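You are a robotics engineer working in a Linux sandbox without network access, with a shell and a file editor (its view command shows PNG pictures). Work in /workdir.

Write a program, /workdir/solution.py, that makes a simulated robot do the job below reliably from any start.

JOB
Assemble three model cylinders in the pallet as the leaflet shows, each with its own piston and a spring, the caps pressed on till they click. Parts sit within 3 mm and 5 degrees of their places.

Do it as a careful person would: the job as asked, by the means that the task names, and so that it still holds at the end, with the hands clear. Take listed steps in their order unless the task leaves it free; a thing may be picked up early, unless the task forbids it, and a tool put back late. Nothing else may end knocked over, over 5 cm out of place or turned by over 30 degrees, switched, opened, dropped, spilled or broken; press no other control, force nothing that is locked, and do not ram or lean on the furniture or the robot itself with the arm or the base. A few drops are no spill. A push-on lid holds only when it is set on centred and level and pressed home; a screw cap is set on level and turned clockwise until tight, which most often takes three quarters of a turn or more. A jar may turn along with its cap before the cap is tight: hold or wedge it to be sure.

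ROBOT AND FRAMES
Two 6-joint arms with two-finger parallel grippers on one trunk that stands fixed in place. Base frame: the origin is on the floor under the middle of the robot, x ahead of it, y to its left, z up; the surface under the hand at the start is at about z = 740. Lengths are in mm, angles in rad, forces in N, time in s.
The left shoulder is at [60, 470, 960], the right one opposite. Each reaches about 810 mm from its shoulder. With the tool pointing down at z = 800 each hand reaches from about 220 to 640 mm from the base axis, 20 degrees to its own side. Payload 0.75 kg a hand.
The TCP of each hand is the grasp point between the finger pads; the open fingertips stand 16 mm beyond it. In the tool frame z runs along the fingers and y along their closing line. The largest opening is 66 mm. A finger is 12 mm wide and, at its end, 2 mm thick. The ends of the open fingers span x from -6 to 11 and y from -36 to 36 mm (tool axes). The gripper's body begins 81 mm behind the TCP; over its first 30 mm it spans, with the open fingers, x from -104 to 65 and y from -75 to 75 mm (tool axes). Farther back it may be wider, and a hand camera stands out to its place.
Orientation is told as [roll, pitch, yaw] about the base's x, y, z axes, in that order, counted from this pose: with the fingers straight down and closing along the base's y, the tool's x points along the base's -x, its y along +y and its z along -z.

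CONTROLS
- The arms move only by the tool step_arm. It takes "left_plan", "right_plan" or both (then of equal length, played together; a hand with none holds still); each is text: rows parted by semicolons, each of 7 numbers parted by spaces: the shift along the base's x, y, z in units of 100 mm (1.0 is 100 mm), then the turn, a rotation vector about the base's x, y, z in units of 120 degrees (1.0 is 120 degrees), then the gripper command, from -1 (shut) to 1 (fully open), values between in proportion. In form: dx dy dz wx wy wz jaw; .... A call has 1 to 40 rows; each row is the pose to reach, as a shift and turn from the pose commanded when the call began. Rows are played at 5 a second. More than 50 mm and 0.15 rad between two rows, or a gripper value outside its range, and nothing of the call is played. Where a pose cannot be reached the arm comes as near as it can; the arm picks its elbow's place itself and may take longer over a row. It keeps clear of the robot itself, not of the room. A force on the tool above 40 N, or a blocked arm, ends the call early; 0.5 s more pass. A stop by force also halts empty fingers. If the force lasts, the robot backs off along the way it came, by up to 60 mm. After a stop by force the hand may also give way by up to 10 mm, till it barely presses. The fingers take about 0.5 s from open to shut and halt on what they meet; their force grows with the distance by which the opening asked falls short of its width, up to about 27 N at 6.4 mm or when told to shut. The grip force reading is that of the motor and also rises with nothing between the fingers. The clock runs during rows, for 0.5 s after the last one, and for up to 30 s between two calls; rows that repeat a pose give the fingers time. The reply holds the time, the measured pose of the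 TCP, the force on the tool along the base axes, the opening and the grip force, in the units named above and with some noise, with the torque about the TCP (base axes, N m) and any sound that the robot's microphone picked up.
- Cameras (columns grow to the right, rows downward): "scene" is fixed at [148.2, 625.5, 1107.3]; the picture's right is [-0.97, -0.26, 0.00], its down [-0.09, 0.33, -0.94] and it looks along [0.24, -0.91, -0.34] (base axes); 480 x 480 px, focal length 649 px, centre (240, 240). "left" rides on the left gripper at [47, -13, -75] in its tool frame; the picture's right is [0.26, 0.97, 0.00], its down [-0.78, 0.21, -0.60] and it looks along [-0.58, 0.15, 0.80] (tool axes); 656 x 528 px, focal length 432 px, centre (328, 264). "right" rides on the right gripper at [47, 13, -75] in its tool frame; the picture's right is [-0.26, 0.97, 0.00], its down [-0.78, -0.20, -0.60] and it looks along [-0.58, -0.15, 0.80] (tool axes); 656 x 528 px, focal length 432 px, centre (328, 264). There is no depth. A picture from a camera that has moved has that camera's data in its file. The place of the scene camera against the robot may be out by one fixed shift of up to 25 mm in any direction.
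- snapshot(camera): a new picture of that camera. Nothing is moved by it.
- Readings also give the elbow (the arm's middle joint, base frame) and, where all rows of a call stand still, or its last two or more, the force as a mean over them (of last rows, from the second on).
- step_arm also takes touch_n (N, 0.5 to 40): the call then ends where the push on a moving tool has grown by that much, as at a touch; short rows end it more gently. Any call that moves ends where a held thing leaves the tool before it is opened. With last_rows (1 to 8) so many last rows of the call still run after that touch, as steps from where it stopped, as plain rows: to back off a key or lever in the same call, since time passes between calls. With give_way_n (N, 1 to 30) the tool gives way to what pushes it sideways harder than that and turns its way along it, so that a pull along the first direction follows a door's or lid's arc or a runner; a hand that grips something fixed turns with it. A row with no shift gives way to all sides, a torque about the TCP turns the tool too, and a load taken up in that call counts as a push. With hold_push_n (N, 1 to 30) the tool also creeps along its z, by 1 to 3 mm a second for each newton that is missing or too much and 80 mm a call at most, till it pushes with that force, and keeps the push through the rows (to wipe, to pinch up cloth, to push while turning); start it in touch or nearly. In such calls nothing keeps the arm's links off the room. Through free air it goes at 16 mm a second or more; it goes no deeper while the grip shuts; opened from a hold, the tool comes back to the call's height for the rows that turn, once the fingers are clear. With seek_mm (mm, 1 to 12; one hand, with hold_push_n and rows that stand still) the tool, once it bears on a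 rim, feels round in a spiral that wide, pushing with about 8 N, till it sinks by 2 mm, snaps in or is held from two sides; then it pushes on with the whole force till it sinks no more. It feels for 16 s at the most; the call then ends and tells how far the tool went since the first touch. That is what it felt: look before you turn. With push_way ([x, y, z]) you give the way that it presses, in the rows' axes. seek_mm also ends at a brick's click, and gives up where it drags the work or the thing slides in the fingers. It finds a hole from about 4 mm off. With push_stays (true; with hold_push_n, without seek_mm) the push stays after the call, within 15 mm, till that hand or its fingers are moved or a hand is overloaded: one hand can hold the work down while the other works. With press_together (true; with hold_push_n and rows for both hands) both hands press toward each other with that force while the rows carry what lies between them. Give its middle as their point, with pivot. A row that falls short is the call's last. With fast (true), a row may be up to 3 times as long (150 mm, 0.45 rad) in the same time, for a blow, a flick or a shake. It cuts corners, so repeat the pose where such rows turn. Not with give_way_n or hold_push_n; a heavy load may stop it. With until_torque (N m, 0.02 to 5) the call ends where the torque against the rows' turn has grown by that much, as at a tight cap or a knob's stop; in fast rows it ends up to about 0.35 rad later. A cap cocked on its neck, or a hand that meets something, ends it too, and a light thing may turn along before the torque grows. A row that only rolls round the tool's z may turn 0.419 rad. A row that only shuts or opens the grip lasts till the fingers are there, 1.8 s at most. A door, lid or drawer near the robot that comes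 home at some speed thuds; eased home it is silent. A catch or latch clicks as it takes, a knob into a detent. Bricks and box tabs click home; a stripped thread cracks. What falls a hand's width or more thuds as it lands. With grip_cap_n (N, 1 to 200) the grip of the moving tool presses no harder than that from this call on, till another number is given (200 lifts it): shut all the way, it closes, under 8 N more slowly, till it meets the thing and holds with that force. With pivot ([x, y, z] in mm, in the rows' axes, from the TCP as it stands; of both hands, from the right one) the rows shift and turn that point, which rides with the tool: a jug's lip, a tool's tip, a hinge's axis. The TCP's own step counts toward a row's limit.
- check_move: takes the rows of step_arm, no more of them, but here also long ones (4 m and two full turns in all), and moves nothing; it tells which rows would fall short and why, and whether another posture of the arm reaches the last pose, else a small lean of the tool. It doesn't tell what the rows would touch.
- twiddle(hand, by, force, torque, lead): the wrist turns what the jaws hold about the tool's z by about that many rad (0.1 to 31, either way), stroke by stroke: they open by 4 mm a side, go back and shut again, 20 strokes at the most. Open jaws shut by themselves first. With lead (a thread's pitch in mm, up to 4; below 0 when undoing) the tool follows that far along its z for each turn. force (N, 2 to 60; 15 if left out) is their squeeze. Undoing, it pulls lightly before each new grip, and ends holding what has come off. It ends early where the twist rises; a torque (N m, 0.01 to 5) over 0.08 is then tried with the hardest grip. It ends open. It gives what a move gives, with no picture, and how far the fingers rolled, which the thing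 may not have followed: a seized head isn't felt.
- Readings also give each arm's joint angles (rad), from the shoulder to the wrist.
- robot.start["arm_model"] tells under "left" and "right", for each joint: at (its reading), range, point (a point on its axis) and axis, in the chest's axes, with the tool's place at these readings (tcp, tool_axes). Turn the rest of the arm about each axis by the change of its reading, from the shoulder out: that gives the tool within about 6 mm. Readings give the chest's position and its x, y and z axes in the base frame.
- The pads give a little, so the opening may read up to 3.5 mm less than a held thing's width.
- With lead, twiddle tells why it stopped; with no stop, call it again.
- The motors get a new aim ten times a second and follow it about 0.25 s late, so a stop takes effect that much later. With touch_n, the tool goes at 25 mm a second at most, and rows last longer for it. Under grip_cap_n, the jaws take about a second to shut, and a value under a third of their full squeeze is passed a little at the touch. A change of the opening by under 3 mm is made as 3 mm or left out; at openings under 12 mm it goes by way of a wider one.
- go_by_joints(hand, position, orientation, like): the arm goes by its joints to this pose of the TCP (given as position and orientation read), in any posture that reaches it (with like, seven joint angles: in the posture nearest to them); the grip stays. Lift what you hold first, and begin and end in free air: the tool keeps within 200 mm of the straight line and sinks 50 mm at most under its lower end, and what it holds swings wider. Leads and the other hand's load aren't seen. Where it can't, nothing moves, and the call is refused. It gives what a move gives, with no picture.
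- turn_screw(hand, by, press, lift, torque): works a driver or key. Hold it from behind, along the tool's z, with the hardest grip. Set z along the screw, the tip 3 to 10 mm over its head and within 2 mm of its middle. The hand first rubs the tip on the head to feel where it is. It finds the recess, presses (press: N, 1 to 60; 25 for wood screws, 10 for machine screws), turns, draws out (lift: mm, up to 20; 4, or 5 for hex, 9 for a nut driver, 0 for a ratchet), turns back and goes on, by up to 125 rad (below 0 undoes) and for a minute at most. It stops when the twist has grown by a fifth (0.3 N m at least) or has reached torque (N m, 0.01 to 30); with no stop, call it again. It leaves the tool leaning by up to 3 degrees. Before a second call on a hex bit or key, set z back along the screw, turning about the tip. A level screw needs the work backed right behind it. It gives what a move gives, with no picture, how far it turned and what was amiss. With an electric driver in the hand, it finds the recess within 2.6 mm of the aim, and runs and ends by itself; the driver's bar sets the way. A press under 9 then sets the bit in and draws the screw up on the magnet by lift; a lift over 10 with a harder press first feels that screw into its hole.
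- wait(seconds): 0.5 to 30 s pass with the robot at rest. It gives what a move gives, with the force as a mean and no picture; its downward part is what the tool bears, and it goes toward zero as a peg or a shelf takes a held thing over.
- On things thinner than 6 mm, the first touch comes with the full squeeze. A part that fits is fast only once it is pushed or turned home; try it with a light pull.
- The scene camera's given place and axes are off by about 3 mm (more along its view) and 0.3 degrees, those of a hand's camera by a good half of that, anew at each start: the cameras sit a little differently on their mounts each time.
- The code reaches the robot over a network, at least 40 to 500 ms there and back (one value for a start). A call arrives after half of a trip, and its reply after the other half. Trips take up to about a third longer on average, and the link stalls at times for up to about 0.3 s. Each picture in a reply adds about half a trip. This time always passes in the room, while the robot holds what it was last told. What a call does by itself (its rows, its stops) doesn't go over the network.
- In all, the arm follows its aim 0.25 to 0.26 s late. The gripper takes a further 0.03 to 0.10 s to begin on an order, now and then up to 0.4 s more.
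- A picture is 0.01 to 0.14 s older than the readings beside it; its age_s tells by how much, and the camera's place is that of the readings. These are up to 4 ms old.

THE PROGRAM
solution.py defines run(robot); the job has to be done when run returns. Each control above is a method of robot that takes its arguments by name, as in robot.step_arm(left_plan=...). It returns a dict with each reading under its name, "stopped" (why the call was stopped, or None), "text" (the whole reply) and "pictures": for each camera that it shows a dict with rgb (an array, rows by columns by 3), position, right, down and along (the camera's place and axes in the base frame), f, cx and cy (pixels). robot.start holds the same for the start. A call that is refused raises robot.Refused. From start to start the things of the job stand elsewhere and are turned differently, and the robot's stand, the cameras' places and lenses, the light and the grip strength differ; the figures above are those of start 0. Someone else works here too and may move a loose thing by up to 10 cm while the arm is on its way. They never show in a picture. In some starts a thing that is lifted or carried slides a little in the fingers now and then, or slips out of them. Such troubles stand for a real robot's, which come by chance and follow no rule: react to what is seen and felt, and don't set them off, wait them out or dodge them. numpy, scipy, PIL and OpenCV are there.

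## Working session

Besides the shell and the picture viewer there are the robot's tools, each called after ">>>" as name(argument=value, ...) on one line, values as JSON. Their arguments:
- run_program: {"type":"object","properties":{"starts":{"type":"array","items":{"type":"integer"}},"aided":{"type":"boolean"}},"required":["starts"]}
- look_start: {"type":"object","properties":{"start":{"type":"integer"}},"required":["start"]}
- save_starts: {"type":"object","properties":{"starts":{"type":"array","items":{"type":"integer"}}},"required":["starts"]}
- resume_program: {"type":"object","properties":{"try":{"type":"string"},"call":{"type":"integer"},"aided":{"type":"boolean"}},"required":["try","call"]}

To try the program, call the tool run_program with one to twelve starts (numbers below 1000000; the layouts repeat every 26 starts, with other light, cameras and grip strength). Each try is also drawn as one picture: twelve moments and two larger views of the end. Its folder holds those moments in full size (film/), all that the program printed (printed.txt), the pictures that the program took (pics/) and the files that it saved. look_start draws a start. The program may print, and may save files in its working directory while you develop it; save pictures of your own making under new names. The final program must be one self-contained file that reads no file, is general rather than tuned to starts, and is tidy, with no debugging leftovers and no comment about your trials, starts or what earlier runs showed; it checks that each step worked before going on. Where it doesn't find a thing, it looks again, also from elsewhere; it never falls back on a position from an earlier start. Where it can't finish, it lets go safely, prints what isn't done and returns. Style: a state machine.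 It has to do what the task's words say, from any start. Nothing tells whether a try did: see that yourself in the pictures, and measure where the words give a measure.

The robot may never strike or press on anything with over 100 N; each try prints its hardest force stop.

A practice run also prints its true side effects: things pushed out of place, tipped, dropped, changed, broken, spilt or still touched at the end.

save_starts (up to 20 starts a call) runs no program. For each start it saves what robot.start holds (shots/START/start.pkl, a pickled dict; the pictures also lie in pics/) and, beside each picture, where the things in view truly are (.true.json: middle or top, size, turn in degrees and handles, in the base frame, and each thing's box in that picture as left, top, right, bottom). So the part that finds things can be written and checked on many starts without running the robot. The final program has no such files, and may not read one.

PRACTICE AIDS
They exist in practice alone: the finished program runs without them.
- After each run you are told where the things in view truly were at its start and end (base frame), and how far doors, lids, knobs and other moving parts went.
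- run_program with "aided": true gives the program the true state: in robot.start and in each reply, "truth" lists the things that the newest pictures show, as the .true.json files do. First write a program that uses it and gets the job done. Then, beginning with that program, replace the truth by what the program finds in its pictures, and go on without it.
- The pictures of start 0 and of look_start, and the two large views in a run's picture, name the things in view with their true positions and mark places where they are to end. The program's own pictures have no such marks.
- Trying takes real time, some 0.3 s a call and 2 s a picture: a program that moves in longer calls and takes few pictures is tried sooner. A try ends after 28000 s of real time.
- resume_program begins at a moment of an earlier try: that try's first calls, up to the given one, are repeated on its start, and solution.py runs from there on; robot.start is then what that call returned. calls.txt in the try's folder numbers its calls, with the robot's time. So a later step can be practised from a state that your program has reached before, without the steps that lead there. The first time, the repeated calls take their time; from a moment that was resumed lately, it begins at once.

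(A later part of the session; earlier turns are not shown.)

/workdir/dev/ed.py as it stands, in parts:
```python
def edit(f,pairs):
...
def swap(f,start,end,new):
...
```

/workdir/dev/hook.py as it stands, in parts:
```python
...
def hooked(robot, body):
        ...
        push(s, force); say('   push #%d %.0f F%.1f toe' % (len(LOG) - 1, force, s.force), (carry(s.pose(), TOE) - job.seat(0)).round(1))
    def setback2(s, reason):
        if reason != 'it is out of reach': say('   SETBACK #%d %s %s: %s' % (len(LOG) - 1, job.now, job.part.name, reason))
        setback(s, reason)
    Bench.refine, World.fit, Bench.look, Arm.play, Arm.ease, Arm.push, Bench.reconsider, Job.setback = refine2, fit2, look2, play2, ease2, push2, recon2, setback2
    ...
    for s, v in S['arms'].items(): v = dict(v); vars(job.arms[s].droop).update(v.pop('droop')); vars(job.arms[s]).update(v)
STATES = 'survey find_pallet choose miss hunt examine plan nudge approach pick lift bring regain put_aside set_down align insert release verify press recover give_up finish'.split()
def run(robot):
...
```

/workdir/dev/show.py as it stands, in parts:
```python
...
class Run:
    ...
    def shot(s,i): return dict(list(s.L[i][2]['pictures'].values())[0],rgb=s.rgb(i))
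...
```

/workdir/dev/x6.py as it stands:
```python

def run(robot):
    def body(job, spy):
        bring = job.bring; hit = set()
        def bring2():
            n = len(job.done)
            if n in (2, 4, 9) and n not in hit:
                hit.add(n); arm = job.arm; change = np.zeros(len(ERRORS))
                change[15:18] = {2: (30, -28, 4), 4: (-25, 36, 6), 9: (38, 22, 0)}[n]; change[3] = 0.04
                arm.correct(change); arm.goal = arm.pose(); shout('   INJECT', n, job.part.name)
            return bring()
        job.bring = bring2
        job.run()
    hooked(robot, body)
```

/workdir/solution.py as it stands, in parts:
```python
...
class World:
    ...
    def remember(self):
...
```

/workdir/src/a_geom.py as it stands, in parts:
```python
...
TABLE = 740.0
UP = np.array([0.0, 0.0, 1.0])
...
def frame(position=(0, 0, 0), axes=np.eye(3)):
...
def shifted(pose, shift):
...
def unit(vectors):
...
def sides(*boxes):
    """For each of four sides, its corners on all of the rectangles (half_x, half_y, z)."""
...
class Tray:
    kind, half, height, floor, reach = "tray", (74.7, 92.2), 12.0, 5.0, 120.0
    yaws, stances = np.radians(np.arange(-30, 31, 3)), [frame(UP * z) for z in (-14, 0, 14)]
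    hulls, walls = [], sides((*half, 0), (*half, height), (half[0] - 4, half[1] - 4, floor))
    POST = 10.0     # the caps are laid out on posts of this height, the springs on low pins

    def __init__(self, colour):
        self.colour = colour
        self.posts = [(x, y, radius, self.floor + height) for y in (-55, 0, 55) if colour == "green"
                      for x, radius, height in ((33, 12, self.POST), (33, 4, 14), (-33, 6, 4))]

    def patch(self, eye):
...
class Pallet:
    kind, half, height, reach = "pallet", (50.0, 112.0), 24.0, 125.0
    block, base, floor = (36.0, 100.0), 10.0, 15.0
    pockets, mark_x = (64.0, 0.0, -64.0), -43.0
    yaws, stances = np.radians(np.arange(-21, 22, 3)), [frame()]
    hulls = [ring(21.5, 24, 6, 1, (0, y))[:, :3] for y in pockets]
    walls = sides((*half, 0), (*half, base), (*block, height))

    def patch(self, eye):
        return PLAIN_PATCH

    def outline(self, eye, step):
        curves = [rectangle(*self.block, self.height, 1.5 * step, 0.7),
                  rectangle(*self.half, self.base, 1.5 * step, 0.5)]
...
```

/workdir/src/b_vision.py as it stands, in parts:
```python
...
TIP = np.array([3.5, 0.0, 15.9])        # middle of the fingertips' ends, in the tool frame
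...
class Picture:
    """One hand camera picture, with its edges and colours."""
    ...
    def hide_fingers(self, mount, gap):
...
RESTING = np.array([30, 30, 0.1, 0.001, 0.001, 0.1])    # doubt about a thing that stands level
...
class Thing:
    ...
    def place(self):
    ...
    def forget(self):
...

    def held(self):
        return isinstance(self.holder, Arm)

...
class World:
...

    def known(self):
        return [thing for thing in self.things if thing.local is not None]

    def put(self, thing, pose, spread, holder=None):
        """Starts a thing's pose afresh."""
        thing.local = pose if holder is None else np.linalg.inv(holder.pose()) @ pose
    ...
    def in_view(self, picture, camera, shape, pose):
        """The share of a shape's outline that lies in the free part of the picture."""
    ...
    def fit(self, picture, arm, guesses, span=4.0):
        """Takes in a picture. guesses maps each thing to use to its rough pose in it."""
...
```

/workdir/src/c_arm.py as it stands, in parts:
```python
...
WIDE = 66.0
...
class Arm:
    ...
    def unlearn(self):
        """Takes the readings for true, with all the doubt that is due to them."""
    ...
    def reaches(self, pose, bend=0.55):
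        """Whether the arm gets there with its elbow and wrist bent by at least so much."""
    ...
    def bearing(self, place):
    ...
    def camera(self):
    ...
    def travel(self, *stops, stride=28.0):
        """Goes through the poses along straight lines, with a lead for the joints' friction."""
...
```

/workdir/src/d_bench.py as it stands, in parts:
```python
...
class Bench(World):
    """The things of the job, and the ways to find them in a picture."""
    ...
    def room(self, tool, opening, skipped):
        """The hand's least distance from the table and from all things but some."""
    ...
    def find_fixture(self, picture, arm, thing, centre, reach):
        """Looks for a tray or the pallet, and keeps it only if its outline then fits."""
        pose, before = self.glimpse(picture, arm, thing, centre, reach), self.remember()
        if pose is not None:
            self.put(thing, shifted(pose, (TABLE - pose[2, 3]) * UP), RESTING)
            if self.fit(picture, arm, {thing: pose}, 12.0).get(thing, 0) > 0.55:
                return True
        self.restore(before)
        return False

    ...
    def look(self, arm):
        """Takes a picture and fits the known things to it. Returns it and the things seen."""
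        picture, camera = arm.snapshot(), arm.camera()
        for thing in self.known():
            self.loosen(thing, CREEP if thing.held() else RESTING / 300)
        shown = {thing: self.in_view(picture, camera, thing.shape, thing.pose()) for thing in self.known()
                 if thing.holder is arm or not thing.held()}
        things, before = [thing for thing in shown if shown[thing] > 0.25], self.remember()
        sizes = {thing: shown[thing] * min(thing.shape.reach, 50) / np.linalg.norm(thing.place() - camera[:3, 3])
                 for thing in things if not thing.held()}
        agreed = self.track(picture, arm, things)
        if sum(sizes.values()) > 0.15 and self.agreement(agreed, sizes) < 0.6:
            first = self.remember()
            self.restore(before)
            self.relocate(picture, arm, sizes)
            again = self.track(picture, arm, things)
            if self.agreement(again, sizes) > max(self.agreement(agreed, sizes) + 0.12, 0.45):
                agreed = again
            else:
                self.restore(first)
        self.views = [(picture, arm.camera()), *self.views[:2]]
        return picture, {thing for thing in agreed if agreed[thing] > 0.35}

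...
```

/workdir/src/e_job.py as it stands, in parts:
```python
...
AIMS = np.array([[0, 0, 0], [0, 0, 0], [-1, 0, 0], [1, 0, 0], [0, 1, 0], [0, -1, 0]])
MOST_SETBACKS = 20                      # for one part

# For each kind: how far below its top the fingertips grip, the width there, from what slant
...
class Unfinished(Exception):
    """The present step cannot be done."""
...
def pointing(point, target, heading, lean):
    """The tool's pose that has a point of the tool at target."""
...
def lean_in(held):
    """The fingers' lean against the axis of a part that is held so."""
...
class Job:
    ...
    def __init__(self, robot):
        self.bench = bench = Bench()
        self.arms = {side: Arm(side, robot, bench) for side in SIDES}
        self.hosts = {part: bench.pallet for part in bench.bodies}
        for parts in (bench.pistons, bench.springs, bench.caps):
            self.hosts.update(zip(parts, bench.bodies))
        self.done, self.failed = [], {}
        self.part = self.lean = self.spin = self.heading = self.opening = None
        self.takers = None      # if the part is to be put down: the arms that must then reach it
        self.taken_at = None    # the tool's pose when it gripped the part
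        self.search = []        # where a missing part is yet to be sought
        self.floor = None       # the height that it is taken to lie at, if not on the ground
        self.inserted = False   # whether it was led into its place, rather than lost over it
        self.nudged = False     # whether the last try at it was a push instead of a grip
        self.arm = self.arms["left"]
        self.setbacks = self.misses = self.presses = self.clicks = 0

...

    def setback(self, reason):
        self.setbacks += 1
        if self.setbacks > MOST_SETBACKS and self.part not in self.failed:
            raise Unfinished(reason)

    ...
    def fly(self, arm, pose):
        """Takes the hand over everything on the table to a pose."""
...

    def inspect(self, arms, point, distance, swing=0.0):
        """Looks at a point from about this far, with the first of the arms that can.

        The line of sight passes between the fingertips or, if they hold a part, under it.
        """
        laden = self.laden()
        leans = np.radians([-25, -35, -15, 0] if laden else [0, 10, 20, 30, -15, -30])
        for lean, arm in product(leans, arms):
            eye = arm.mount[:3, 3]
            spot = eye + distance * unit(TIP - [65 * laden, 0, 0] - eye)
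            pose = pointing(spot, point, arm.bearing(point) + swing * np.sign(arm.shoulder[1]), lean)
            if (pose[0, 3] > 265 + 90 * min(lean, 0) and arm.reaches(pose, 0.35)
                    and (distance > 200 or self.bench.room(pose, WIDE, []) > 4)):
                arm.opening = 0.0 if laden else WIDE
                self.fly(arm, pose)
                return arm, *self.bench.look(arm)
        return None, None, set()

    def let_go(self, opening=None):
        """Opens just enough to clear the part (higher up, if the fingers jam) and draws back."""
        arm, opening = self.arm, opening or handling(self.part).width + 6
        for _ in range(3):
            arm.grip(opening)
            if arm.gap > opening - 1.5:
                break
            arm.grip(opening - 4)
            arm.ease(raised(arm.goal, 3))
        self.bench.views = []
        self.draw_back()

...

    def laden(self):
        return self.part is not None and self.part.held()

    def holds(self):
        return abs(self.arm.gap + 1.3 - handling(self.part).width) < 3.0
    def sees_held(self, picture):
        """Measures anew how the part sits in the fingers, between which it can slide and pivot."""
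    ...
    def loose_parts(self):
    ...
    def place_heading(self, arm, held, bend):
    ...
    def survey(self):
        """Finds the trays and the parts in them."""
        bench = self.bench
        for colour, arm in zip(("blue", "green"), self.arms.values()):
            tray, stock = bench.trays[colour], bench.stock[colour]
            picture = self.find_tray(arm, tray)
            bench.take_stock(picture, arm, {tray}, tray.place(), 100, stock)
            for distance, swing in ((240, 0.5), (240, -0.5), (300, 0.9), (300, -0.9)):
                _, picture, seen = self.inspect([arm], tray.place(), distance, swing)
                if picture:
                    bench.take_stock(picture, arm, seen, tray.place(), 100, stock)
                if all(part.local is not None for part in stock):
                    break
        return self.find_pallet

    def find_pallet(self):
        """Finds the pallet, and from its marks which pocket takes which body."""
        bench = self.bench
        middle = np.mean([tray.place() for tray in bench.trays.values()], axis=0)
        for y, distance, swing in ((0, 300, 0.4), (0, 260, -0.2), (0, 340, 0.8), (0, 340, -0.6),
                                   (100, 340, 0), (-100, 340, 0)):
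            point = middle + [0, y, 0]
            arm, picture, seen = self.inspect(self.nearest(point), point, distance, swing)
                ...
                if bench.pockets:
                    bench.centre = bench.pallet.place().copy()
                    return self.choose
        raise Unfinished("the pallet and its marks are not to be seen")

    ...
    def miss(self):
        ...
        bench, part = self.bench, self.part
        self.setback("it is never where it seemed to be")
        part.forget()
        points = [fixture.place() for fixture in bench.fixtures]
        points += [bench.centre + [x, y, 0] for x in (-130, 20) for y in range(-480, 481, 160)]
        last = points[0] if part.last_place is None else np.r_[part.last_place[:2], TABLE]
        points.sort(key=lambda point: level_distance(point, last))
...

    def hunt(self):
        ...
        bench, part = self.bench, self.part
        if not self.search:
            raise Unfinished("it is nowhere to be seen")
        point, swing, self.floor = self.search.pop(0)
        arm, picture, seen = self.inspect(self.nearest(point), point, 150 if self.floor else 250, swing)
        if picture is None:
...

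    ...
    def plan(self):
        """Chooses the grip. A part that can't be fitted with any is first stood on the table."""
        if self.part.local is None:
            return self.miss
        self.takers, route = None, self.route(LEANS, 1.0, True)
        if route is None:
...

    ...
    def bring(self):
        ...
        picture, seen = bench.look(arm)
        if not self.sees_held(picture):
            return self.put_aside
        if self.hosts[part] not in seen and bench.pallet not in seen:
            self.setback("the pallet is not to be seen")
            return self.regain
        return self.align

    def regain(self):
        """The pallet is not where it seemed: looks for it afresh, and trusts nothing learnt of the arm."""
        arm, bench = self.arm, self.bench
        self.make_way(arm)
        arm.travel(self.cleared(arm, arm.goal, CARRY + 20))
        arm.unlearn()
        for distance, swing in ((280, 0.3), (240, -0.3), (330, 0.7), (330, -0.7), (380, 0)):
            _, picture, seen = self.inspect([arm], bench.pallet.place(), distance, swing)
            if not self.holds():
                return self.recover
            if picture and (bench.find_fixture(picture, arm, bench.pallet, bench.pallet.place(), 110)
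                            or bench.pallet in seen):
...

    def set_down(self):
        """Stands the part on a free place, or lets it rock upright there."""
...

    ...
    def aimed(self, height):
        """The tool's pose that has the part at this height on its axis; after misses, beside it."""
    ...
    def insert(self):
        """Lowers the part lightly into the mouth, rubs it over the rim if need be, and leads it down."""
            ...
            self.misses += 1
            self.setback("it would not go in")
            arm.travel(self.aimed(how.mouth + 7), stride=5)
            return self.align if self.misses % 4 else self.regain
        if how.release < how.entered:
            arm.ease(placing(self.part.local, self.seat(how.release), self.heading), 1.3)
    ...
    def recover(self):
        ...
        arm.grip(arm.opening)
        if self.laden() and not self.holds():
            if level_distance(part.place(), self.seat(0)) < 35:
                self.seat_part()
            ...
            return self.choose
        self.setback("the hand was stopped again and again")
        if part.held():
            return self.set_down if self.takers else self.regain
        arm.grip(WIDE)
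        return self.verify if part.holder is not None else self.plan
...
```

>>> run_program(starts=[1165,1060], aided=true)

```text
start 1165: the program ran to its end; ended at 1412 s after 413 calls; force stops 0; side effects: none; picture: runs/024_start1165/film.png
truly, at the start (base frame, mm): wide-bore body middle [407.0, 48.0, 757.0], turned 92.0 degrees; wide piston middle [338.0, 101.0, 754.0], turned 92.0 degrees; narrow-bore body middle [404.0, 158.0, 757.0], turned 92.0 degrees; narrow piston middle [364.0, 52.0, 754.0], turned -116.0 degrees; return spring middle [334.0, -355.0, 751.0], turned 2.0 degrees; wide-bore body middle [405.0, 103.0, 757.0], turned 92.0 degrees; wide piston middle [332.0, 140.0, 754.0], turned -103.0 degrees; return spring middle [338.0, -385.0, 751.0], turned 90.0 degrees; cylinder cap middle [405.0, -385.0, 759.0], turned 90.0 degrees; cylinder cap middle [405.0, -440.0, 759.0], turned 90.0 degrees; cylinder cap middle [405.0, -330.0, 759.0], turned 90.0 degrees; assembly pallet middle [378.0, -140.0, 752.0], turned -90.0 degrees; blue parts tray middle [373.0, 102.0, 746.0], turned -88.0 degrees; upper coils middle [334.0, -355.0, 759.0], slid to 0.0 (shut 0.0, open 8.0); leaflet middle [637.0, -101.0, 873.0], turned -100.0 degrees; upper coils middle [338.0, -385.0, 759.0], slid to 0.0 (shut 0.0, open 8.0)
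truly, at the end (base frame, mm): wide-bore body middle [378.0, -76.0, 767.0], turned 84.0 degrees; wide piston middle [377.0, -76.0, 766.0], turned 81.0 degrees; return spring middle [378.0, -140.0, 765.0], turned 130.0 degrees; narrow-bore body middle [378.0, -140.0, 767.0], turned 3.0 degrees; narrow piston middle [378.0, -141.0, 766.0], turned -138.0 degrees; return spring middle [379.0, -75.0, 765.0], turned -1.0 degrees; wide-bore body middle [378.0, -205.0, 767.0], turned 59.0 degrees; wide piston middle [378.0, -205.0, 766.0], turned -178.0 degrees; return spring middle [377.0, -205.0, 765.0], turned 113.0 degrees; cylinder cap middle [378.0, -205.0, 781.0], turned 130.0 degrees; cylinder cap middle [378.0, -140.0, 781.0], turned 131.0 degrees; cylinder cap middle [378.0, -76.0, 781.0], turned 99.0 degrees; green parts tray middle [372.0, -385.0, 749.0], turned -90.0 degrees; orange t-shirt middle [502.0, 391.0, 780.0], its own corners (two of the hem, then the upper outer ends) [[546.0, 332.0, 745.0], [498.0, 368.0, 745.0], [509.0, 490.0, 745.0], [585.0, 352.0, 745.0]], the middle of its top edge [495.0, 416.0, 801.0], 17% lying open; shirt basket middle [500.0, 395.0, 765.0], turned -90.0 degrees; upper coils middle [377.0, -205.0, 771.0], slid to 2.4 (shut 0.0, open 8.0)
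truly, parts that move: upper coils slides from 0 (shut) to 8 (open) mm: 0 at the start, 0 to 2.5 on the way, 2.4 at the end
   INJECT 2 black body
   INJECT 4 piston of the red cylinder
   INJECT 9 cap of the red cylinder
All three cylinders are assembled.
calls 414 t 1412 cpu 196 {'SETBACK': 5, 'MOVED': 1, 'FALLEN': 1, 'set_down': 3}

start 1060: the program ran to its end; ended at 2870 s after 589 calls; force stops 0; side effects: none; picture: runs/024_start1060/film.png
truly, at the start (base frame, mm): wide-bore body middle [455.0, 150.0, 757.0], turned 90.0 degrees; wide piston middle [388.0, 205.0, 754.0], turned 90.0 degrees; return spring middle [388.0, -340.0, 751.0], turned 90.0 degrees; narrow-bore body middle [455.0, 260.0, 757.0], turned 90.0 degrees; narrow piston middle [406.0, 173.0, 754.0], turned 9.0 degrees; return spring middle [388.0, -230.0, 751.0], turned 90.0 degrees; wide-bore body middle [455.0, 205.0, 757.0], turned 90.0 degrees; wide piston middle [394.0, 251.0, 754.0], turned -136.0 degrees; return spring middle [383.0, -299.0, 751.0], turned 178.0 degrees; cylinder cap middle [455.0, -285.0, 759.0], turned 90.0 degrees; cylinder cap middle [455.0, -340.0, 759.0], turned 90.0 degrees; cylinder cap middle [455.0, -230.0, 759.0], turned 90.0 degrees; assembly pallet middle [428.0, -40.0, 752.0], turned -90.0 degrees; upper coils middle [388.0, -230.0, 759.0], slid to 0.0 (shut 0.0, open 8.0); upper coils middle [383.0, -299.0, 759.0], slid to 0.0 (shut 0.0, open 8.0); leaflet middle [633.0, -59.0, 873.0], turned -89.0 degrees
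truly, at the end (base frame, mm): wide-bore body middle [428.0, 24.0, 767.0], turned 78.0 degrees; narrow-bore body middle [428.0, -40.0, 767.0], turned 65.0 degrees; wide-bore body middle [427.0, -103.0, 775.0], turned -80.0 degrees; cylinder cap middle [428.0, 24.0, 781.0], turned 104.0 degrees; cylinder cap middle [428.0, -40.0, 781.0], turned 120.0 degrees; cylinder cap middle [454.0, -230.0, 759.0], turned 90.0 degrees; green parts tray middle [422.0, -285.0, 749.0], turned -90.0 degrees; orange t-shirt middle [552.0, 491.0, 780.0], its own corners (two of the hem, then the upper outer ends) [[596.0, 432.0, 745.0], [548.0, 468.0, 745.0], [559.0, 590.0, 745.0], [635.0, 452.0, 745.0]], the middle of its top edge [545.0, 516.0, 801.0], 17% lying open; shirt basket middle [550.0, 495.0, 765.0], turned -90.0 degrees; blue t-shirt middle [552.0, -569.0, 780.0], its own corners (two of the hem, then the upper outer ends) [[596.0, -628.0, 745.0], [548.0, -592.0, 745.0], [559.0, -470.0, 745.0], [635.0, -608.0, 745.0]], the middle of its top edge [545.0, -544.0, 801.0], 17% lying open; blue parts tray middle [423.0, 205.0, 746.0], turned -90.0 degrees; shirt basket middle [550.0, -565.0, 765.0], turned -90.0 degrees; assembly pallet middle [428.0, -40.0, 752.0], turned -90.0 degrees
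truly, parts that move: upper coils slides from 0 (shut) to 8 (open) mm: 0 at the start, 0 to 2.5 on the way, 2.5 at the end
   INJECT 2 black body
   INJECT 4 piston of the silver cylinder
Not done: the piston of the red cylinder is not fitted (it is nowhere to be seen).
Not done: the spring of the red cylinder is not fitted (an earlier step is not done).
Not done: the cap of the red cylinder is not fitted (an earlier step is not done).
calls 590 t 2869 cpu 1126 {'SETBACK': 11, 'MOVED': 1, 'FALLEN': 97, 'set_down': 2}
```

```bash
cd /workdir; cat dev/ev.py | head -20; grep -v "^   same\|^hunt\|^   look.*gap 6[56]" runs/024_start1060/log.txt | cut -c1-175 | sed -n 1,130p
```

```text
import sys,re
run=sys.argv[1]; lo=int(sys.argv[2]) if len(sys.argv)>2 else 0; hi=int(sys.argv[3]) if len(sys.argv)>3 else 10**9
full=len(sys.argv)>4
n=0; cur=0
for l in open('/workdir/runs/%s/log.txt'%run):
    m=re.search(r'#(\d+)',l)
    if m: cur=int(m.group(1))
    if not lo<=cur<=hi: continue
    if not full and not re.search(r'RELOC\*|DROP|FALLEN|SETBACK|MOVED|!! |^approach|^nudge|^set_down|  down |Traceback|Error',l): continue
    if 'never where' in l or "None snap" in l: continue
    if 'FALLEN' in l and 'False' in l and 'hunt' in l: n+=1; continue
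    if l.count(';')>5: continue
    l=l.strip().replace(' of the','').replace(' cylinder','').replace('.0,',',').replace('.0]',']').replace('FALLEN','F').replace(', ',',')
    print(('(%d) '%n if n else '')+l[:150]); n=0
survey #0 t=0 
find_pallet #16 t=86 
choose #18 t=92 
plan #18 t=92 red body
approach #18 t=92 left lean 10 open 52 aside None sl0
pick #21 t=106 
   look #24 l n2 gap 51.9 part s0.84 a0.76 host s-1.00 a-1.00 d[-0.2  0.3  0.  -0.  -0. ]
   ease #25 err [ 1.7 -1.1  1.9] F2 
lift #27 t=136 
   look #29 l n2 gap 39.3 part s0.75 a0.68 host s-1.00 a-1.00 d[-0.3 -0.   0.6  0.2  0.1] off[ 25.5 127.6  25.9] sl0.6
bring #29 t=139 
   look #31 l n2 gap 39.3 part s0.75 a0.67 host s0.37 a0.86 d[-0.1 -0.   0.2  0.  -0.1] off[-1.9 -0.1 51.8] sl0.2
align #31 t=146 
   look #34 l n2 gap 39.3 part s0.74 a0.65 host s0.38 a0.86 d[-0.1 -0.   0.1  0.  -0. ] off[ 0.   0.8 27.8] sl0.1
insert #34 t=157 
   glide #35 err [ 0.4 -0.1  2. ] F1  off[ 0.4 -0.2 21. ] sl0.2
   ease #36 err [ 0.2 -0.8  2.4] F1  off[ 0.1 -0.8 15.9] sl0.1
release #36 t=169 
verify #39 t=175 
choose #40 t=175 
plan #40 t=175 silver body
approach #40 t=175 left lean 28 open 52 aside None sl0
pick #42 t=182 
   look #45 l n3 gap 51.9 part s0.74 a0.64 host s-1.00 a-1.00 d[-0.5  0.1 -0.  -0.  -0. ]
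   ease #46 err [-0.6 -0.3 -0.5] F1 
lift #47 t=206 
   look #49 l n3 gap 39.0 part s0.63 a0.66 host s-1.00 a-1.00 d[-1.1  0.2  0.6 -0.5 -0.3] off[ 27.8 308.9  27.8] sl0.4 RELOC 0.55>0.62
bring #49 t=208 
   look #51 l n3 gap 39.0 part s0.59 a0.63 host s0.20 a0.66 d[-0.  -0.   0.2  0.1 -0. ] off[-0.7  1.9 51.9] sl0.3
align #51 t=218 
   look #54 l n4 gap 39.0 part s0.67 a0.64 host s0.24 a0.63 d[ 0.  -0.   0.   0.1  0. ] off[-0.4  0.3 26.8] sl0.2 RELOC* 0.36>0.75
insert #54 t=229 
   glide #55 err [ 0.7 -0.3  3.4] F1  off[ 0.7 -0.3 22.3] sl0.1
   ease #56 err [0.8 0.  0.8] F4  off[-0.3  2.2 20.3] sl0.3
   ease #57 err [-0.3  0.6  2. ] F1  off[-0.3  0.8 15.4] sl0.3
release #57 t=248 
verify #60 t=255 
choose #61 t=255 
plan #61 t=255 black body
approach #61 t=255 left lean 15 open 52 aside None sl0
pick #63 t=263 
   look #66 l n1 gap 51.9 part s0.63 a0.71 host s-1.00 a-1.00 d[-0.9  0.5 -0.   0.  -0. ]
   ease #67 err [-0.4  0.  -0.8] F1 
lift #68 t=286 
   look #70 l n1 gap 39.0 part s0.69 a0.58 host s-1.00 a-1.00 d[-0.2  0.1 -0.  -0.  -0.2] off[ 27.8 301.   29.3] sl0.2
   INJECT 2 black body
bring #70 t=288 
   look #72 l n1 gap 39.0 part s0.65 a0.62 host s0.22 a0.19 d[ 0.  -0.  -0.  -0.1  0. ] off[ 1.1  2.7 52.4] sl0.5 RELOC 0.00>0.29
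   SETBACK #72 bring black body: the pallet is not to be seen
regain #72 t=297 
   look #75 l n5 gap 39.0 part s0.69 a0.62 host s0.59 a0.76 d[ 0.   0.1 -0.1 -0.1  0. ] off[-125.9   82.4  122.5] sl31.5
bring #75 t=305 
   look #77 l n2 gap 39.0 part s0.65 a0.60 host s0.44 a0.72 d[ 0.  -0.   0.1 -0.2  0.1] off[ 0.6  0.5 50.8] sl0.7 RELOC 0.52>0.52
align #77 t=315 
   look #80 l n3 gap 39.0 part s0.56 a0.49 host s0.43 a0.71 d[ 0.   0.  -0.  -0.1  0. ] off[ 0.6  1.  30. ] sl0.3 RELOC 0.57>0.58
insert #80 t=326 
   glide #81 err [-0.   0.   1.8] F1  off[-0.1  0.  20.8] sl0.0
   ease #82 err [ 0.8 -0.7  4.1] F1  off[ 0.8 -0.7 17.6] sl0.2
release #82 t=339 
verify #85 t=346 
choose #86 t=346 
plan #86 t=346 piston of the black cylinder
approach #86 t=346 left lean 15 open 20 aside None sl0
pick #88 t=352 
   look #91 l n2 gap 20.1 part s0.76 a0.80 host s-1.00 a-1.00 d[-0.1  0.  -0.  -0.  -0. ]
   ease #92 err [ 0.4  1.4 -1.1] F2 
lift #94 t=381 
   look #96 l n2 gap 6.6 part s0.61 a0.71 host s-1.00 a-1.00 d[-0.2  0.4 -0.   0.1  0.1] off[-21.1 214.3  14.3] sl0.1
bring #96 t=383 
   look #98 l n3 gap 6.6 part s0.46 a0.62 host s0.69 a0.69 d[ 0.2 -0.  -0.   0.2 -0.3] off[ 0.9 -0.6 50.3] sl0.8
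align #98 t=391 
   look #101 l n4 gap 6.6 part s0.56 a0.58 host s0.65 a0.63 d[-0.1  0.1 -0.   0.1  0.1] off[ 0.2 -0.1 23.9] sl0.2
insert #101 t=402 
   glide #102 err [ 0.1 -0.   4.4] F4  off[ 0.1 -0.1 20.2] sl0.1
   ease #103 err [0.3 0.2 2.3] F3  off[-1.1  2.2 18.6] sl0.1
   ease #104 err [0.8 0.4 3.8] F1  off[ 0.9  0.3 18.3] sl0.2
release #104 t=420 
verify #107 t=426 
choose #108 t=426 
plan #108 t=426 piston of the silver cylinder
approach #108 t=426 left lean 28 open 20 aside None sl0
pick #110 t=434 
   look #113 l n2 gap 20.1 part s0.71 a0.68 host s-1.00 a-1.00 d[-0.1 -0.  -0.   0.   0. ]
   ease #114 err [1.  1.5 0.5] F1 
lift #116 t=463 
   look #118 l n2 gap 6.6 part s0.75 a0.62 host s-1.00 a-1.00 d[-1.   0.3 -0.1  0.1  0.9] off[-37.4 310.5  16.3] sl0.7
   INJECT 4 piston of the silver cylinder
bring #118 t=465 
put_aside #118 t=465 
   SETBACK #118 put_aside piston of the silver cylinder: it would not stay straight in the fingers
set_down #118 t=465 
   down 0.3s lam 29 tool 29 head -87 tilt 0 at [284. 358. 740.] low 740
   look #120 l n1 gap 6.6 part s0.72 a0.61 host s-1.00 a-1.00 d[ 0.5 -0.  -0.1  0.  -0.5]
   down 0.3s lam 28 tool 28 head -87 tilt 0 at [284. 358. 740.] low 740
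   ease #123 err [ 3.9 -2.4  6.8] F12 
examine #127 t=498 
   FALLEN #129 examine 8s ([282.0, 356.0, 750.0], 0) []
plan #129 t=503 piston of the silver cylinder
approach #129 t=503 left lean 10 open 20 aside 2 sl0
pick #131 t=518 
   look #134 l n2 gap 19.5 part s0.74 a0.76 host s-1.00 a-1.00 d[ 0.1 -0.2  0.  -0.  -0. ] RELOC* 0.44>0.75
   ease #135 err [-0.4 -0.4  0.7] F1 
lift #136 t=540 
   look #138 l n1 gap 6.6 part s0.80 a0.71 host s-1.00 a-1.00 d[ 0.2  0.1 -0.1  0.4 -0.5]
set_down #138 t=543 
   down 0.3s lam 10 tool 10 head -95 tilt 0 at [284.  -2. 740.] low 740
   look #140 l n1 gap 6.6 part s0.84 a0.71 host s-1.00 a-1.00 d[ 0.1  0.  -0.2  0.1 -0.4]
   down 0.2s lam 9 tool 9 head -80 tilt 0 at [284.  -2. 740.] low 740
   ease #143 err [ 0.6 -1.   2.8] F3 
plan #147 t=577 piston of the silver cylinder
approach #147 t=577 right lean 10 open 20 aside None sl0
pick #150 t=594 
   look #153 r n2 gap 20.1 part s0.65 a0.78 host s-1.00 a-1.00 d[ 1.6 -0.3 -0.  -0.  -0. ]
   ease #154 err [-1.2 -1.5 -1.7] F1 
lift #157 t=630 
   look #159 r n1 gap 6.6 part s0.77 a0.81 host s-1.00 a-1.00 d[ 0.   0.2  0.1 -0.4 -1.1] off[-127.8   97.5    7.9] sl0.8
bring #159 t=633 
   look #161 r n1 gap 6.6 part s0.75 a0.77 host s0.52 a0.40 d[ 0.  -0.1 -0.1 -0.3 -0.7] off[-0.1 -0.1 48.8] sl0.6 RELOC 0.00>0.40
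   SETBACK #161 bring piston of the silver cylinder: the pallet is not to be seen
regain #161 t=641 
   look #164 r n4 gap 6.6 part s0.80 a0.75 host s-1.00 a-1.00 d[ 0.  -0.  -0.1  0.  -0.2] off[-113.8    0.   129.5] sl33.6
bring #164 t=650 
   look #166 r n3 gap 6.6 part s0.73 a0.75 host s0.20 a-1.00 d[ 0.  -0.  -0.1  0.3 -0.3] off[ 1.3  5.9 48.2] sl0.4 RELOC 0.28>0.27
align #166 t=658 
   look #169 r n3 gap 6.6 part s0.70 a0.70 host s0.19 a-1.00 d[-0.  -0.  -0.1  0.3 -0.3] off[ 0.2 -0.5 26.1] sl0.6 RELOC 0.40>0.40
insert #169 t=670 
   glide #170 err [-0.7  1.6 -0.1] F1  off[-0.5  1.6 15.6] sl0.3
   ease #171 err [-1.3 -0.2 -1.2] F1  off[-1.4 -0.3 13.3] sl0.3
release #171 t=683 
verify #174 t=689 
```

View /workdir/runs/024_start1060/film.png

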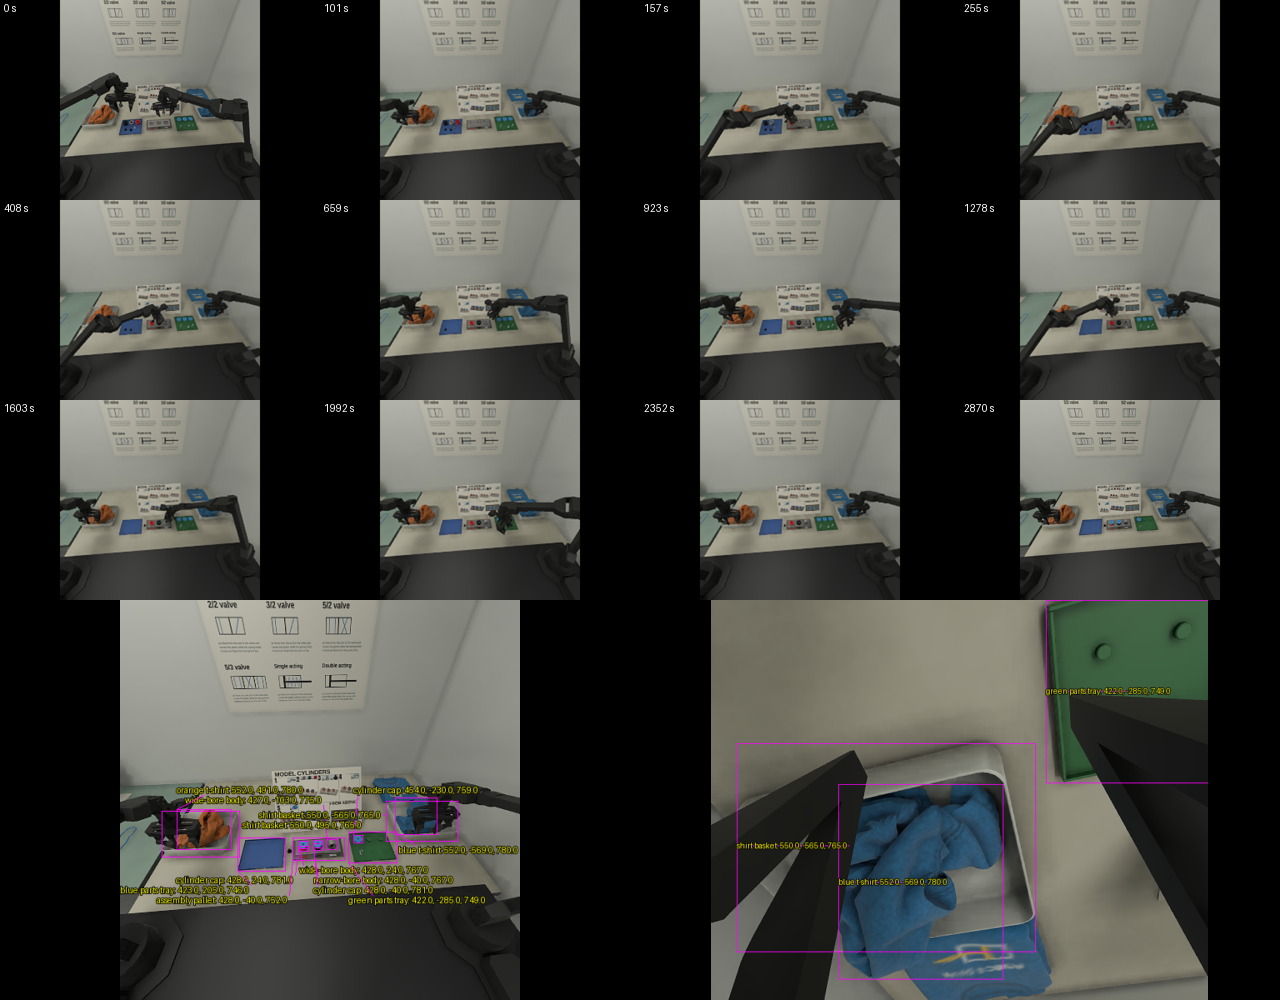

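```bash
cd /workdir; python3 - <<'E'
import sys; sys.path.insert(0,'dev')
from show import *
r=Run('024_start1060'); last=None
for i,c in enumerate(r.L):
    T=[(t['name'][:11],[round(v) for v in t['centre']],round(t.get('tilt',0))) for t in c[2].get('truth',[]) if ('body' in t['name'] or 'piston' in t['name']) and t['centre'][1]<-70 and c[0]=='snapshot']
    if T and T!=last and i<330: print(i,T); last=T
E
python3 dev/ev.py 024_start1060 172 260 | head -30; sed -n '/^verify #60/,/^choose/p;/^verify #174/,/^choose/p' runs/024_start1060/log.txt | head -12| cut -c1-170; python3 dev/show.py 024_start1060 3 0 560 51 54 61 161 164 166
```

```text
51 [('wide-bore b', [427, -102, 804], 0)]
54 [('wide-bore b', [428, -104, 779], 1)]
61 [('wide-bore b', [428, -104, 767], 0)]
161 [('wide piston', [441, -138, 814], 2), ('wide-bore b', [428, -104, 767], 0)]
164 [('wide piston', [315, -97, 893], 35), ('wide-bore b', [428, -104, 767], 0)]
166 [('wide piston', [430, -165, 813], 2), ('wide-bore b', [428, -104, 767], 0)]
169 [('wide piston', [429, -171, 791], 2), ('wide-bore b', [428, -104, 767], 0)]
175 [('wide piston', [423, -172, 749], 0), ('wide-bore b', [428, -104, 767], 0)]
224 [('wide-bore b', [428, -104, 767], 0)]
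235 [('wide piston', [423, -172, 749], 0), ('wide-bore b', [428, -104, 767], 0)]
247 [('wide piston', [424, -173, 773], 1), ('wide-bore b', [428, -104, 767], 0)]
249 [('wide piston', [402, -77, 814], 1), ('wide-bore b', [428, -104, 767], 0)]
252 [('wide piston', [297, -78, 894], 36), ('wide-bore b', [428, -104, 767], 0)]
254 [('wide piston', [353, -109, 840], 40), ('wide-bore b', [428, -104, 767], 0)]
256 [('wide-bore b', [428, -104, 767], 0)]
258 [('wide piston', [391, -153, 921], 41), ('wide-bore b', [428, -104, 767], 0)]
260 [('wide piston', [431, -85, 796], 5), ('wide-bore b', [428, -104, 767], 0)]
263 [('wide piston', [336, -76, 892], 36), ('wide-bore b', [428, -104, 767], 0)]
265 [('wide piston', [397, -122, 845], 39), ('wide-bore b', [428, -104, 767], 0)]
267 [('wide piston', [430, -102, 802], 4), ('wide-bore b', [428, -104, 767], 0)]
270 [('wide piston', [428, -103, 790], 4), ('wide-bore b', [428, -104, 767], 0)]
278 [('wide piston', [428, -105, 766], 0), ('wide-bore b', [428, -104, 767], 0)]
(9) look #199 r n6 gap 66.0  RELOC* 0.32>0.48
F #199 hunt 8s ([396,-179,777],28) []
F #201 examine 8s False []
F #203 examine 8s False []
F #205 examine 5s False []
(7) look #224 l n2 gap 65.7  RELOC* 0.21>0.80
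(5) F #235 hunt 12s ([417,-172,749],0) [([423,-172,749],0)]
F #237 examine 9s ([417,-172,749],0) [([423,-172,749],0)]
approach #237 t=1072 right lean 10 open 20 aside None sl0
SETBACK #249 bring piston silver: the pallet is not to be seen
look #252 r n3 gap 6.6 part s0.74 a0.69 host s-1.00 a-1.00 d[ 0.  -0.  -0.1 -0.  -0.1] off[-101.6    0.9  150.6] sl31.6 RELOC* 0.29>0.46
SETBACK #260 bring piston silver: the pallet is not to be seen
verify #60 t=255 
   look #61 l n5 gap 66.0 part s0.38 a0.61 host s0.26 a0.77 d[-0.  -0.  -0.2 -0.  -0.1] off[-0.  -0.  14.8] sl0.1
   same 0.61 0.62 (0.36 0.39)
choose #61 t=255 
verify #174 t=689 
   look #175 r n2 gap 66.0 part s0.70 a0.00 host s0.22 a-1.00 d[0. 0. 0. 0. 0.] off[0. 0. 2.] sl0.0 RELOC 0.26>0.30
   same 0.01 0.08 (0.00 0.00)
   look #177 r n4 gap 66.0 part s0.66 a0.00 host s0.21 a-1.00 d[0. 0. 0. 0. 0.] off[0. 0. 2.] sl0.0 RELOC 0.24>0.27
   same 0.00 0.03 (0.00 0.01)
   look #179 r n3 gap 66.0 part s0.61 a0.50 host s0.15 a-1.00 d[0. 0. 0. 0. 0.] off[0. 0. 2.] sl0.0 RELOC 0.24>0.31
   same 0.00 0.12 (0.00 0.00)
miss #179 t=701 
```

View /tmp/v/m.png

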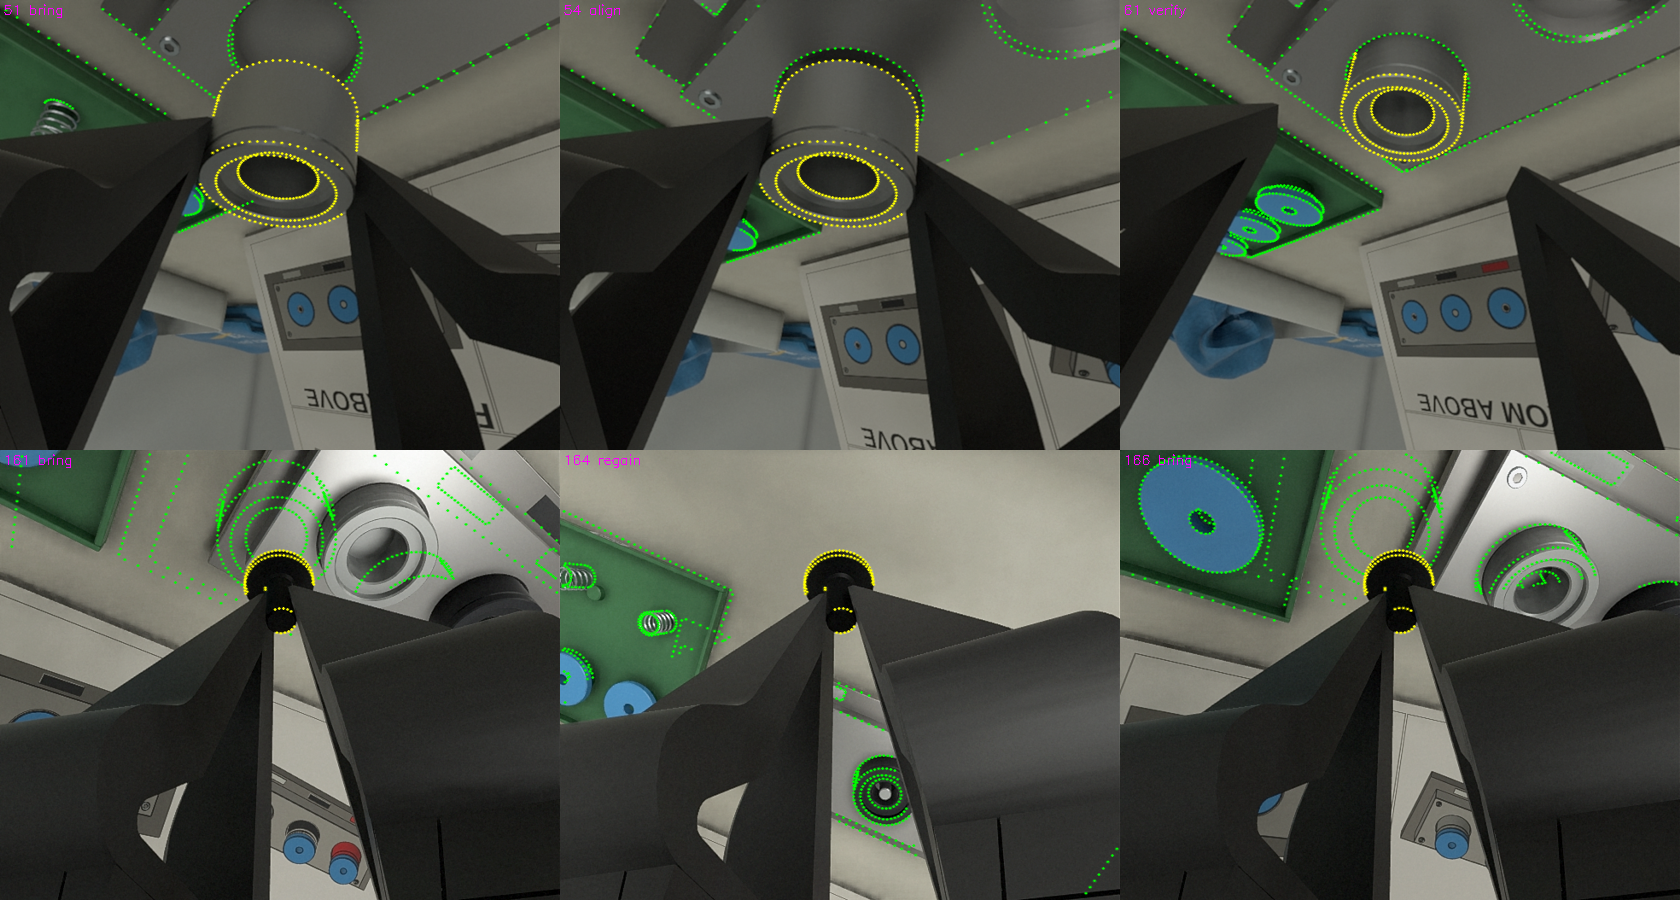

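```bash
cd /workdir; python3 - <<'E'
import sys; sys.path.insert(0,'dev')
from ed import *
swap('e_job.py','    def inspect(','    def let_go(','''    def inspect(self, arms, point, distance, swing=0.0):
        """Looks between the fingertips at a point this far off, with the first arm that can."""
        for lean, arm in product(np.radians([0, 10, 20, 30, -15, -30]), arms):
            eye = arm.mount[:3, 3]
            heading = arm.bearing(point) + swing * np.sign(arm.shoulder[1])
            pose = pointing(eye + distance * unit(TIP - eye), point, heading, lean)
            if (pose[0, 3] > 265 + 90 * min(lean, 0) and arm.reaches(pose, 0.35)
                    and (distance > 200 or self.bench.room(pose, WIDE, []) > 4)):
                arm.opening = WIDE
                self.fly(arm, pose)
                return arm, *self.bench.look(arm)
        return None, None, set()

''')
swap('e_job.py','''        if not self.sees_held(picture):
            return self.put_aside
        if self.hosts''','    def set_down(','''        if not self.sees_held(picture):
            return self.put_aside
        if self.hosts[part] not in seen:
            self.setback("the %s is not to be seen" % self.hosts[part].name, PATIENCE)
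        return self.align

    def can_fit(self):
        """Whether the part, as it now sits in the fingers, can be put in its place."""
        self.heading = self.place_heading(self.arm, self.part.local, 0.3)
        return not self.muddled and self.heading is not None and -5 < np.degrees(lean_in(self.part.local)) < 36

    def put_aside(self):
        """A part that can't be fitted as things are is put down, to be gripped anew."""
        self.setback("it would not stay straight in the fingers")
        self.takers = [self.arm]
        return self.set_down

''')
swap('e_job.py','    def setback(','    # ----','''    def setback(self, reason, count=1):
        """Counts a failed try at the part. Several call for a new survey; too many end the tries."""
        self.muddled |= self.setbacks % PATIENCE + count >= PATIENCE
        self.setbacks += count
        if self.setbacks > MOST_SETBACKS and self.part not in self.failed:
            raise Unfinished(reason)

''')
edit('e_job.py',[
("MOST_SETBACKS = 20                      # for one part\n","PATIENCE, MOST_SETBACKS = 8, 31         # setbacks with one part: between surveys, and in all\n"),
("""        self.nudged = False     #""","""        self.muddled = True     # whether all has to be surveyed before the next grip
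        self.nudged = False     #"""),
("""    def laden(self):
        return self.part is not None and self.part.held()

""",""),
("""            self.setback("it would not go in")
            arm.travel(self.aimed(how.mouth + 7), stride=5)
            return self.align if self.misses % 4 else self.regain
""","""            self.setback("it would not go in")
            arm.travel(self.aimed(how.mouth + 7), stride=5)
            return self.align
"""),
("""        if self.laden() and not self.holds():
            if level""","""        slipped = part is not None and part.held() and not self.holds()
        if slipped:
            if level"""),
("""        self.setback("the hand was stopped again and again")
        if part.held():
            return self.set_down if self.takers else self.regain
""","""        self.setback("the hand was stopped again and again", 1 if slipped else PATIENCE // 2)
        if part.held():
            return self.set_down if self.takers else self.bring
"""),
("""        \"\"\"Finds the trays and the parts in them.\"\"\"
        bench = self.bench
        for colour, arm in zip(("blue", "green"), self.arms.values()):
            tray, stock = bench.trays[colour], bench.stock[colour]
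""","""        \"\"\"Finds the trays and the parts in them, and trusts nothing that was seen before.\"\"\"
        bench, loose = self.bench, self.loose_parts()
        for thing in [*loose, *bench.fixtures]:
            thing.forget()
        for arm in self.arms.values():
            arm.unlearn()
        for (colour, tray), arm in zip(bench.trays.items(), self.arms.values()):
            stock = [part for part in bench.stock[colour] if part in loose and part is not self.part]
"""),
("""                    bench.centre = bench.pallet.place().copy()
                    return self.choose
""","""                    bench.centre, self.muddled = bench.pallet.place().copy(), False
                    return self.choose if self.part is None else self.plan
"""),
("""        self.setback("it is never where it seemed to be")
        part.forget()
""","""        self.setback("it is never where it seemed to be")
        part.forget()
        if self.muddled:
            return self.survey
"""),
("""        if not self.search:
            raise Unfinished("it is nowhere to be seen")
""","""        if not self.search:
            self.setback("it is nowhere to be seen", 2 * PATIENCE)
            return self.miss
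"""),
("""        if self.part.local is None:
            return self.miss
        self.takers""","""        if self.muddled:
            return self.survey
        if self.part.local is None:
            return self.miss
        self.takers"""),
])
edit('b_vision.py',[
("""    def held(self):
""","""    def known(self):
        return self.local is not None and (not isinstance(self.holder, Thing) or self.holder.known())

    def held(self):
"""),
("return [thing for thing in self.things if thing.local is not None]","return [thing for thing in self.things if thing.known()]"),
])
edit('a_geom.py',[
("""    hulls, walls = [], sides(""","""    middle, hulls = UP * height / 2, []
    walls = sides("""),
("""    yaws, stances = np.radians(np.arange(-21, 22, 3)), [frame()]
""","""    yaws, stances, middle = np.radians(np.arange(-21, 22, 3)), [frame()], UP * height / 2
"""),
])
edit('d_bench.py',[
("""        if pose is not None:
            self.put(thing, shifted(pose, (TABLE - pose[2, 3]) * UP), RESTING)
            if self.fit(picture, arm, {thing: pose}, 12.0).get(thing, 0) > 0.55:
""","""        if pose is not None and self.in_view(picture, arm.camera(), thing.shape, pose) > 0.55:
            self.put(thing, shifted(pose, (TABLE - pose[2, 3]) * UP), RESTING)
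            if self.fit(picture, arm, {thing: pose}, 12.0).get(thing, 0) > 0.6:
"""),
])
E
sed -i 's/bring regain put_aside/bring put_aside/' dev/hook.py dev/replay.py
sed -i "s/def setback2(s, reason):/def setback2(s, reason, count=1):/; s/        setback(s, reason)/        setback(s, reason, count)/" dev/hook.py
python3 - <<'E'
import sys,re; sys.path.insert(0,'/workdir/dev')
from show import *
from collections import defaultdict
S=defaultdict(list)
for d in sorted(glob.glob('/workdir/runs/0[12]*')):
    n=d.split('/')[-1]
    if not('018'<=n<'024') or n in('023_start1165',): continue
    r=Run(n); pic=None
    for i,k in r.looks.items():
        if k['state']=='bring' and k['part']:
            if pic is None: pic=Picture(r.shot(i))
            pic.hide_fingers(k['mount'],k['gap']); b=Bench(); N={t.name:t for t in b.things}
            kind=N[k['part']].shape.kind; h='pallet' if kind=='body' else k['part'].split()[-2]+' body'
            S[kind].append((k['agreed'].get(h,-1),k['scores'].get(h,-1),b.in_view(pic,k['cam'],N[h].shape,k['poses'][h]),n[4:],i))
for kind,v in S.items():
    print(kind,len(v),'lowest agreed',[('%.2f/%.2f/%.2f'%x[:3],)+x[3:] for x in sorted(v)[:9]],'share',np.sort([x[2] for x in v])[:5])
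E
```

```text
body 87 lowest agreed [('-1.00/0.16/0.26', 'start1060', 65), ('-1.00/0.16/0.26', 'start1060', 61), ('-1.00/0.16/0.26', 'start1060', 57), ('-1.00/0.16/0.27', 'start1060', 53), ('-1.00/0.18/0.26', 'start436', 59), ('0.11/-1.00/0.53', 'start1060', 63), ('0.13/-1.00/0.53', 'start1060', 55), ('0.14/-1.00/0.58', 'start1060', 67), ('0.14/-1.00/0.53', 'start1060', 59)] share [0.26 0.26 0.26 0.26 0.26]
piston 77 lowest agreed [('0.59/0.60/0.93', 'start13', 259), ('0.63/0.64/0.82', 'start127', 192), ('0.64/0.67/0.97', 'start13', 151), ('0.65/0.66/0.97', 'start19', 120), ('0.67/0.61/0.78', 'start1060', 169), ('0.67/0.67/0.92', 'start42', 161), ('0.68/0.63/0.94', 'start955', 131), ('0.68/0.60/0.92', 'start25', 134), ('0.68/0.64/0.94', 'start539', 193)] share [0.78 0.8  0.81 0.82 0.83]
spring 73 lowest agreed [('0.66/0.65/0.99', 'start19', 291), ('0.66/0.64/0.98', 'start539', 275), ('0.67/0.89/0.56', 'start19', 268), ('0.68/0.74/0.99', 'start13', 349), ('0.70/0.85/1.00', 'start19', 263), ('0.70/0.81/0.99', 'start955', 248), ('0.70/0.78/0.94', 'start436', 246), ('0.70/0.63/0.98', 'start13', 303), ('0.71/0.58/0.99', 'start25', 217)] share [0.56 0.94 0.94 0.95 0.95]
cap 74 lowest agreed [('0.49/0.48/1.00', 'start16', 514), ('0.52/0.43/1.00', 'start955', 360), ('0.61/0.42/1.00', 'start850', 258), ('0.61/0.49/1.00', 'start1060', 261), ('0.62/0.48/1.00', 'start745', 323), ('0.64/0.45/1.00', 'start25', 300), ('0.66/0.41/1.00', 'start640', 301), ('0.66/0.59/1.00', 'start13', 491), ('0.67/0.52/1.00', 'start25', 342)] share [0.95 0.96 0.98 0.98 0.98]
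```

```bash
cd /workdir; python3 - <<'E'
import sys; sys.path.insert(0,'dev')
from ed import *
edit('e_job.py',[
("""        if self.hosts[part] not in seen:
            self.setback("the %s is not to be seen" % self.hosts[part].name, PATIENCE)
""","""        if not seen & {self.hosts[part], bench.pallet} and self.setbacks < 2 * PATIENCE:
            self.setback("the pallet is not to be seen", PATIENCE)
"""),
])
edit('d_bench.py',[
("""        things, before = [thing for thing in shown if shown[thing] > 0.25], self.remember()
""","""        things = [thing for thing in shown if shown[thing] > (0.15 if thing in self.fixtures else 0.25)]
        before = self.remember()
"""),
])
E
dev/build.sh dev/hook.py dev/x6.py; python3 -m pyflakes solution.py 2>/dev/null | head -5
```

```text
2239 solution.py
```

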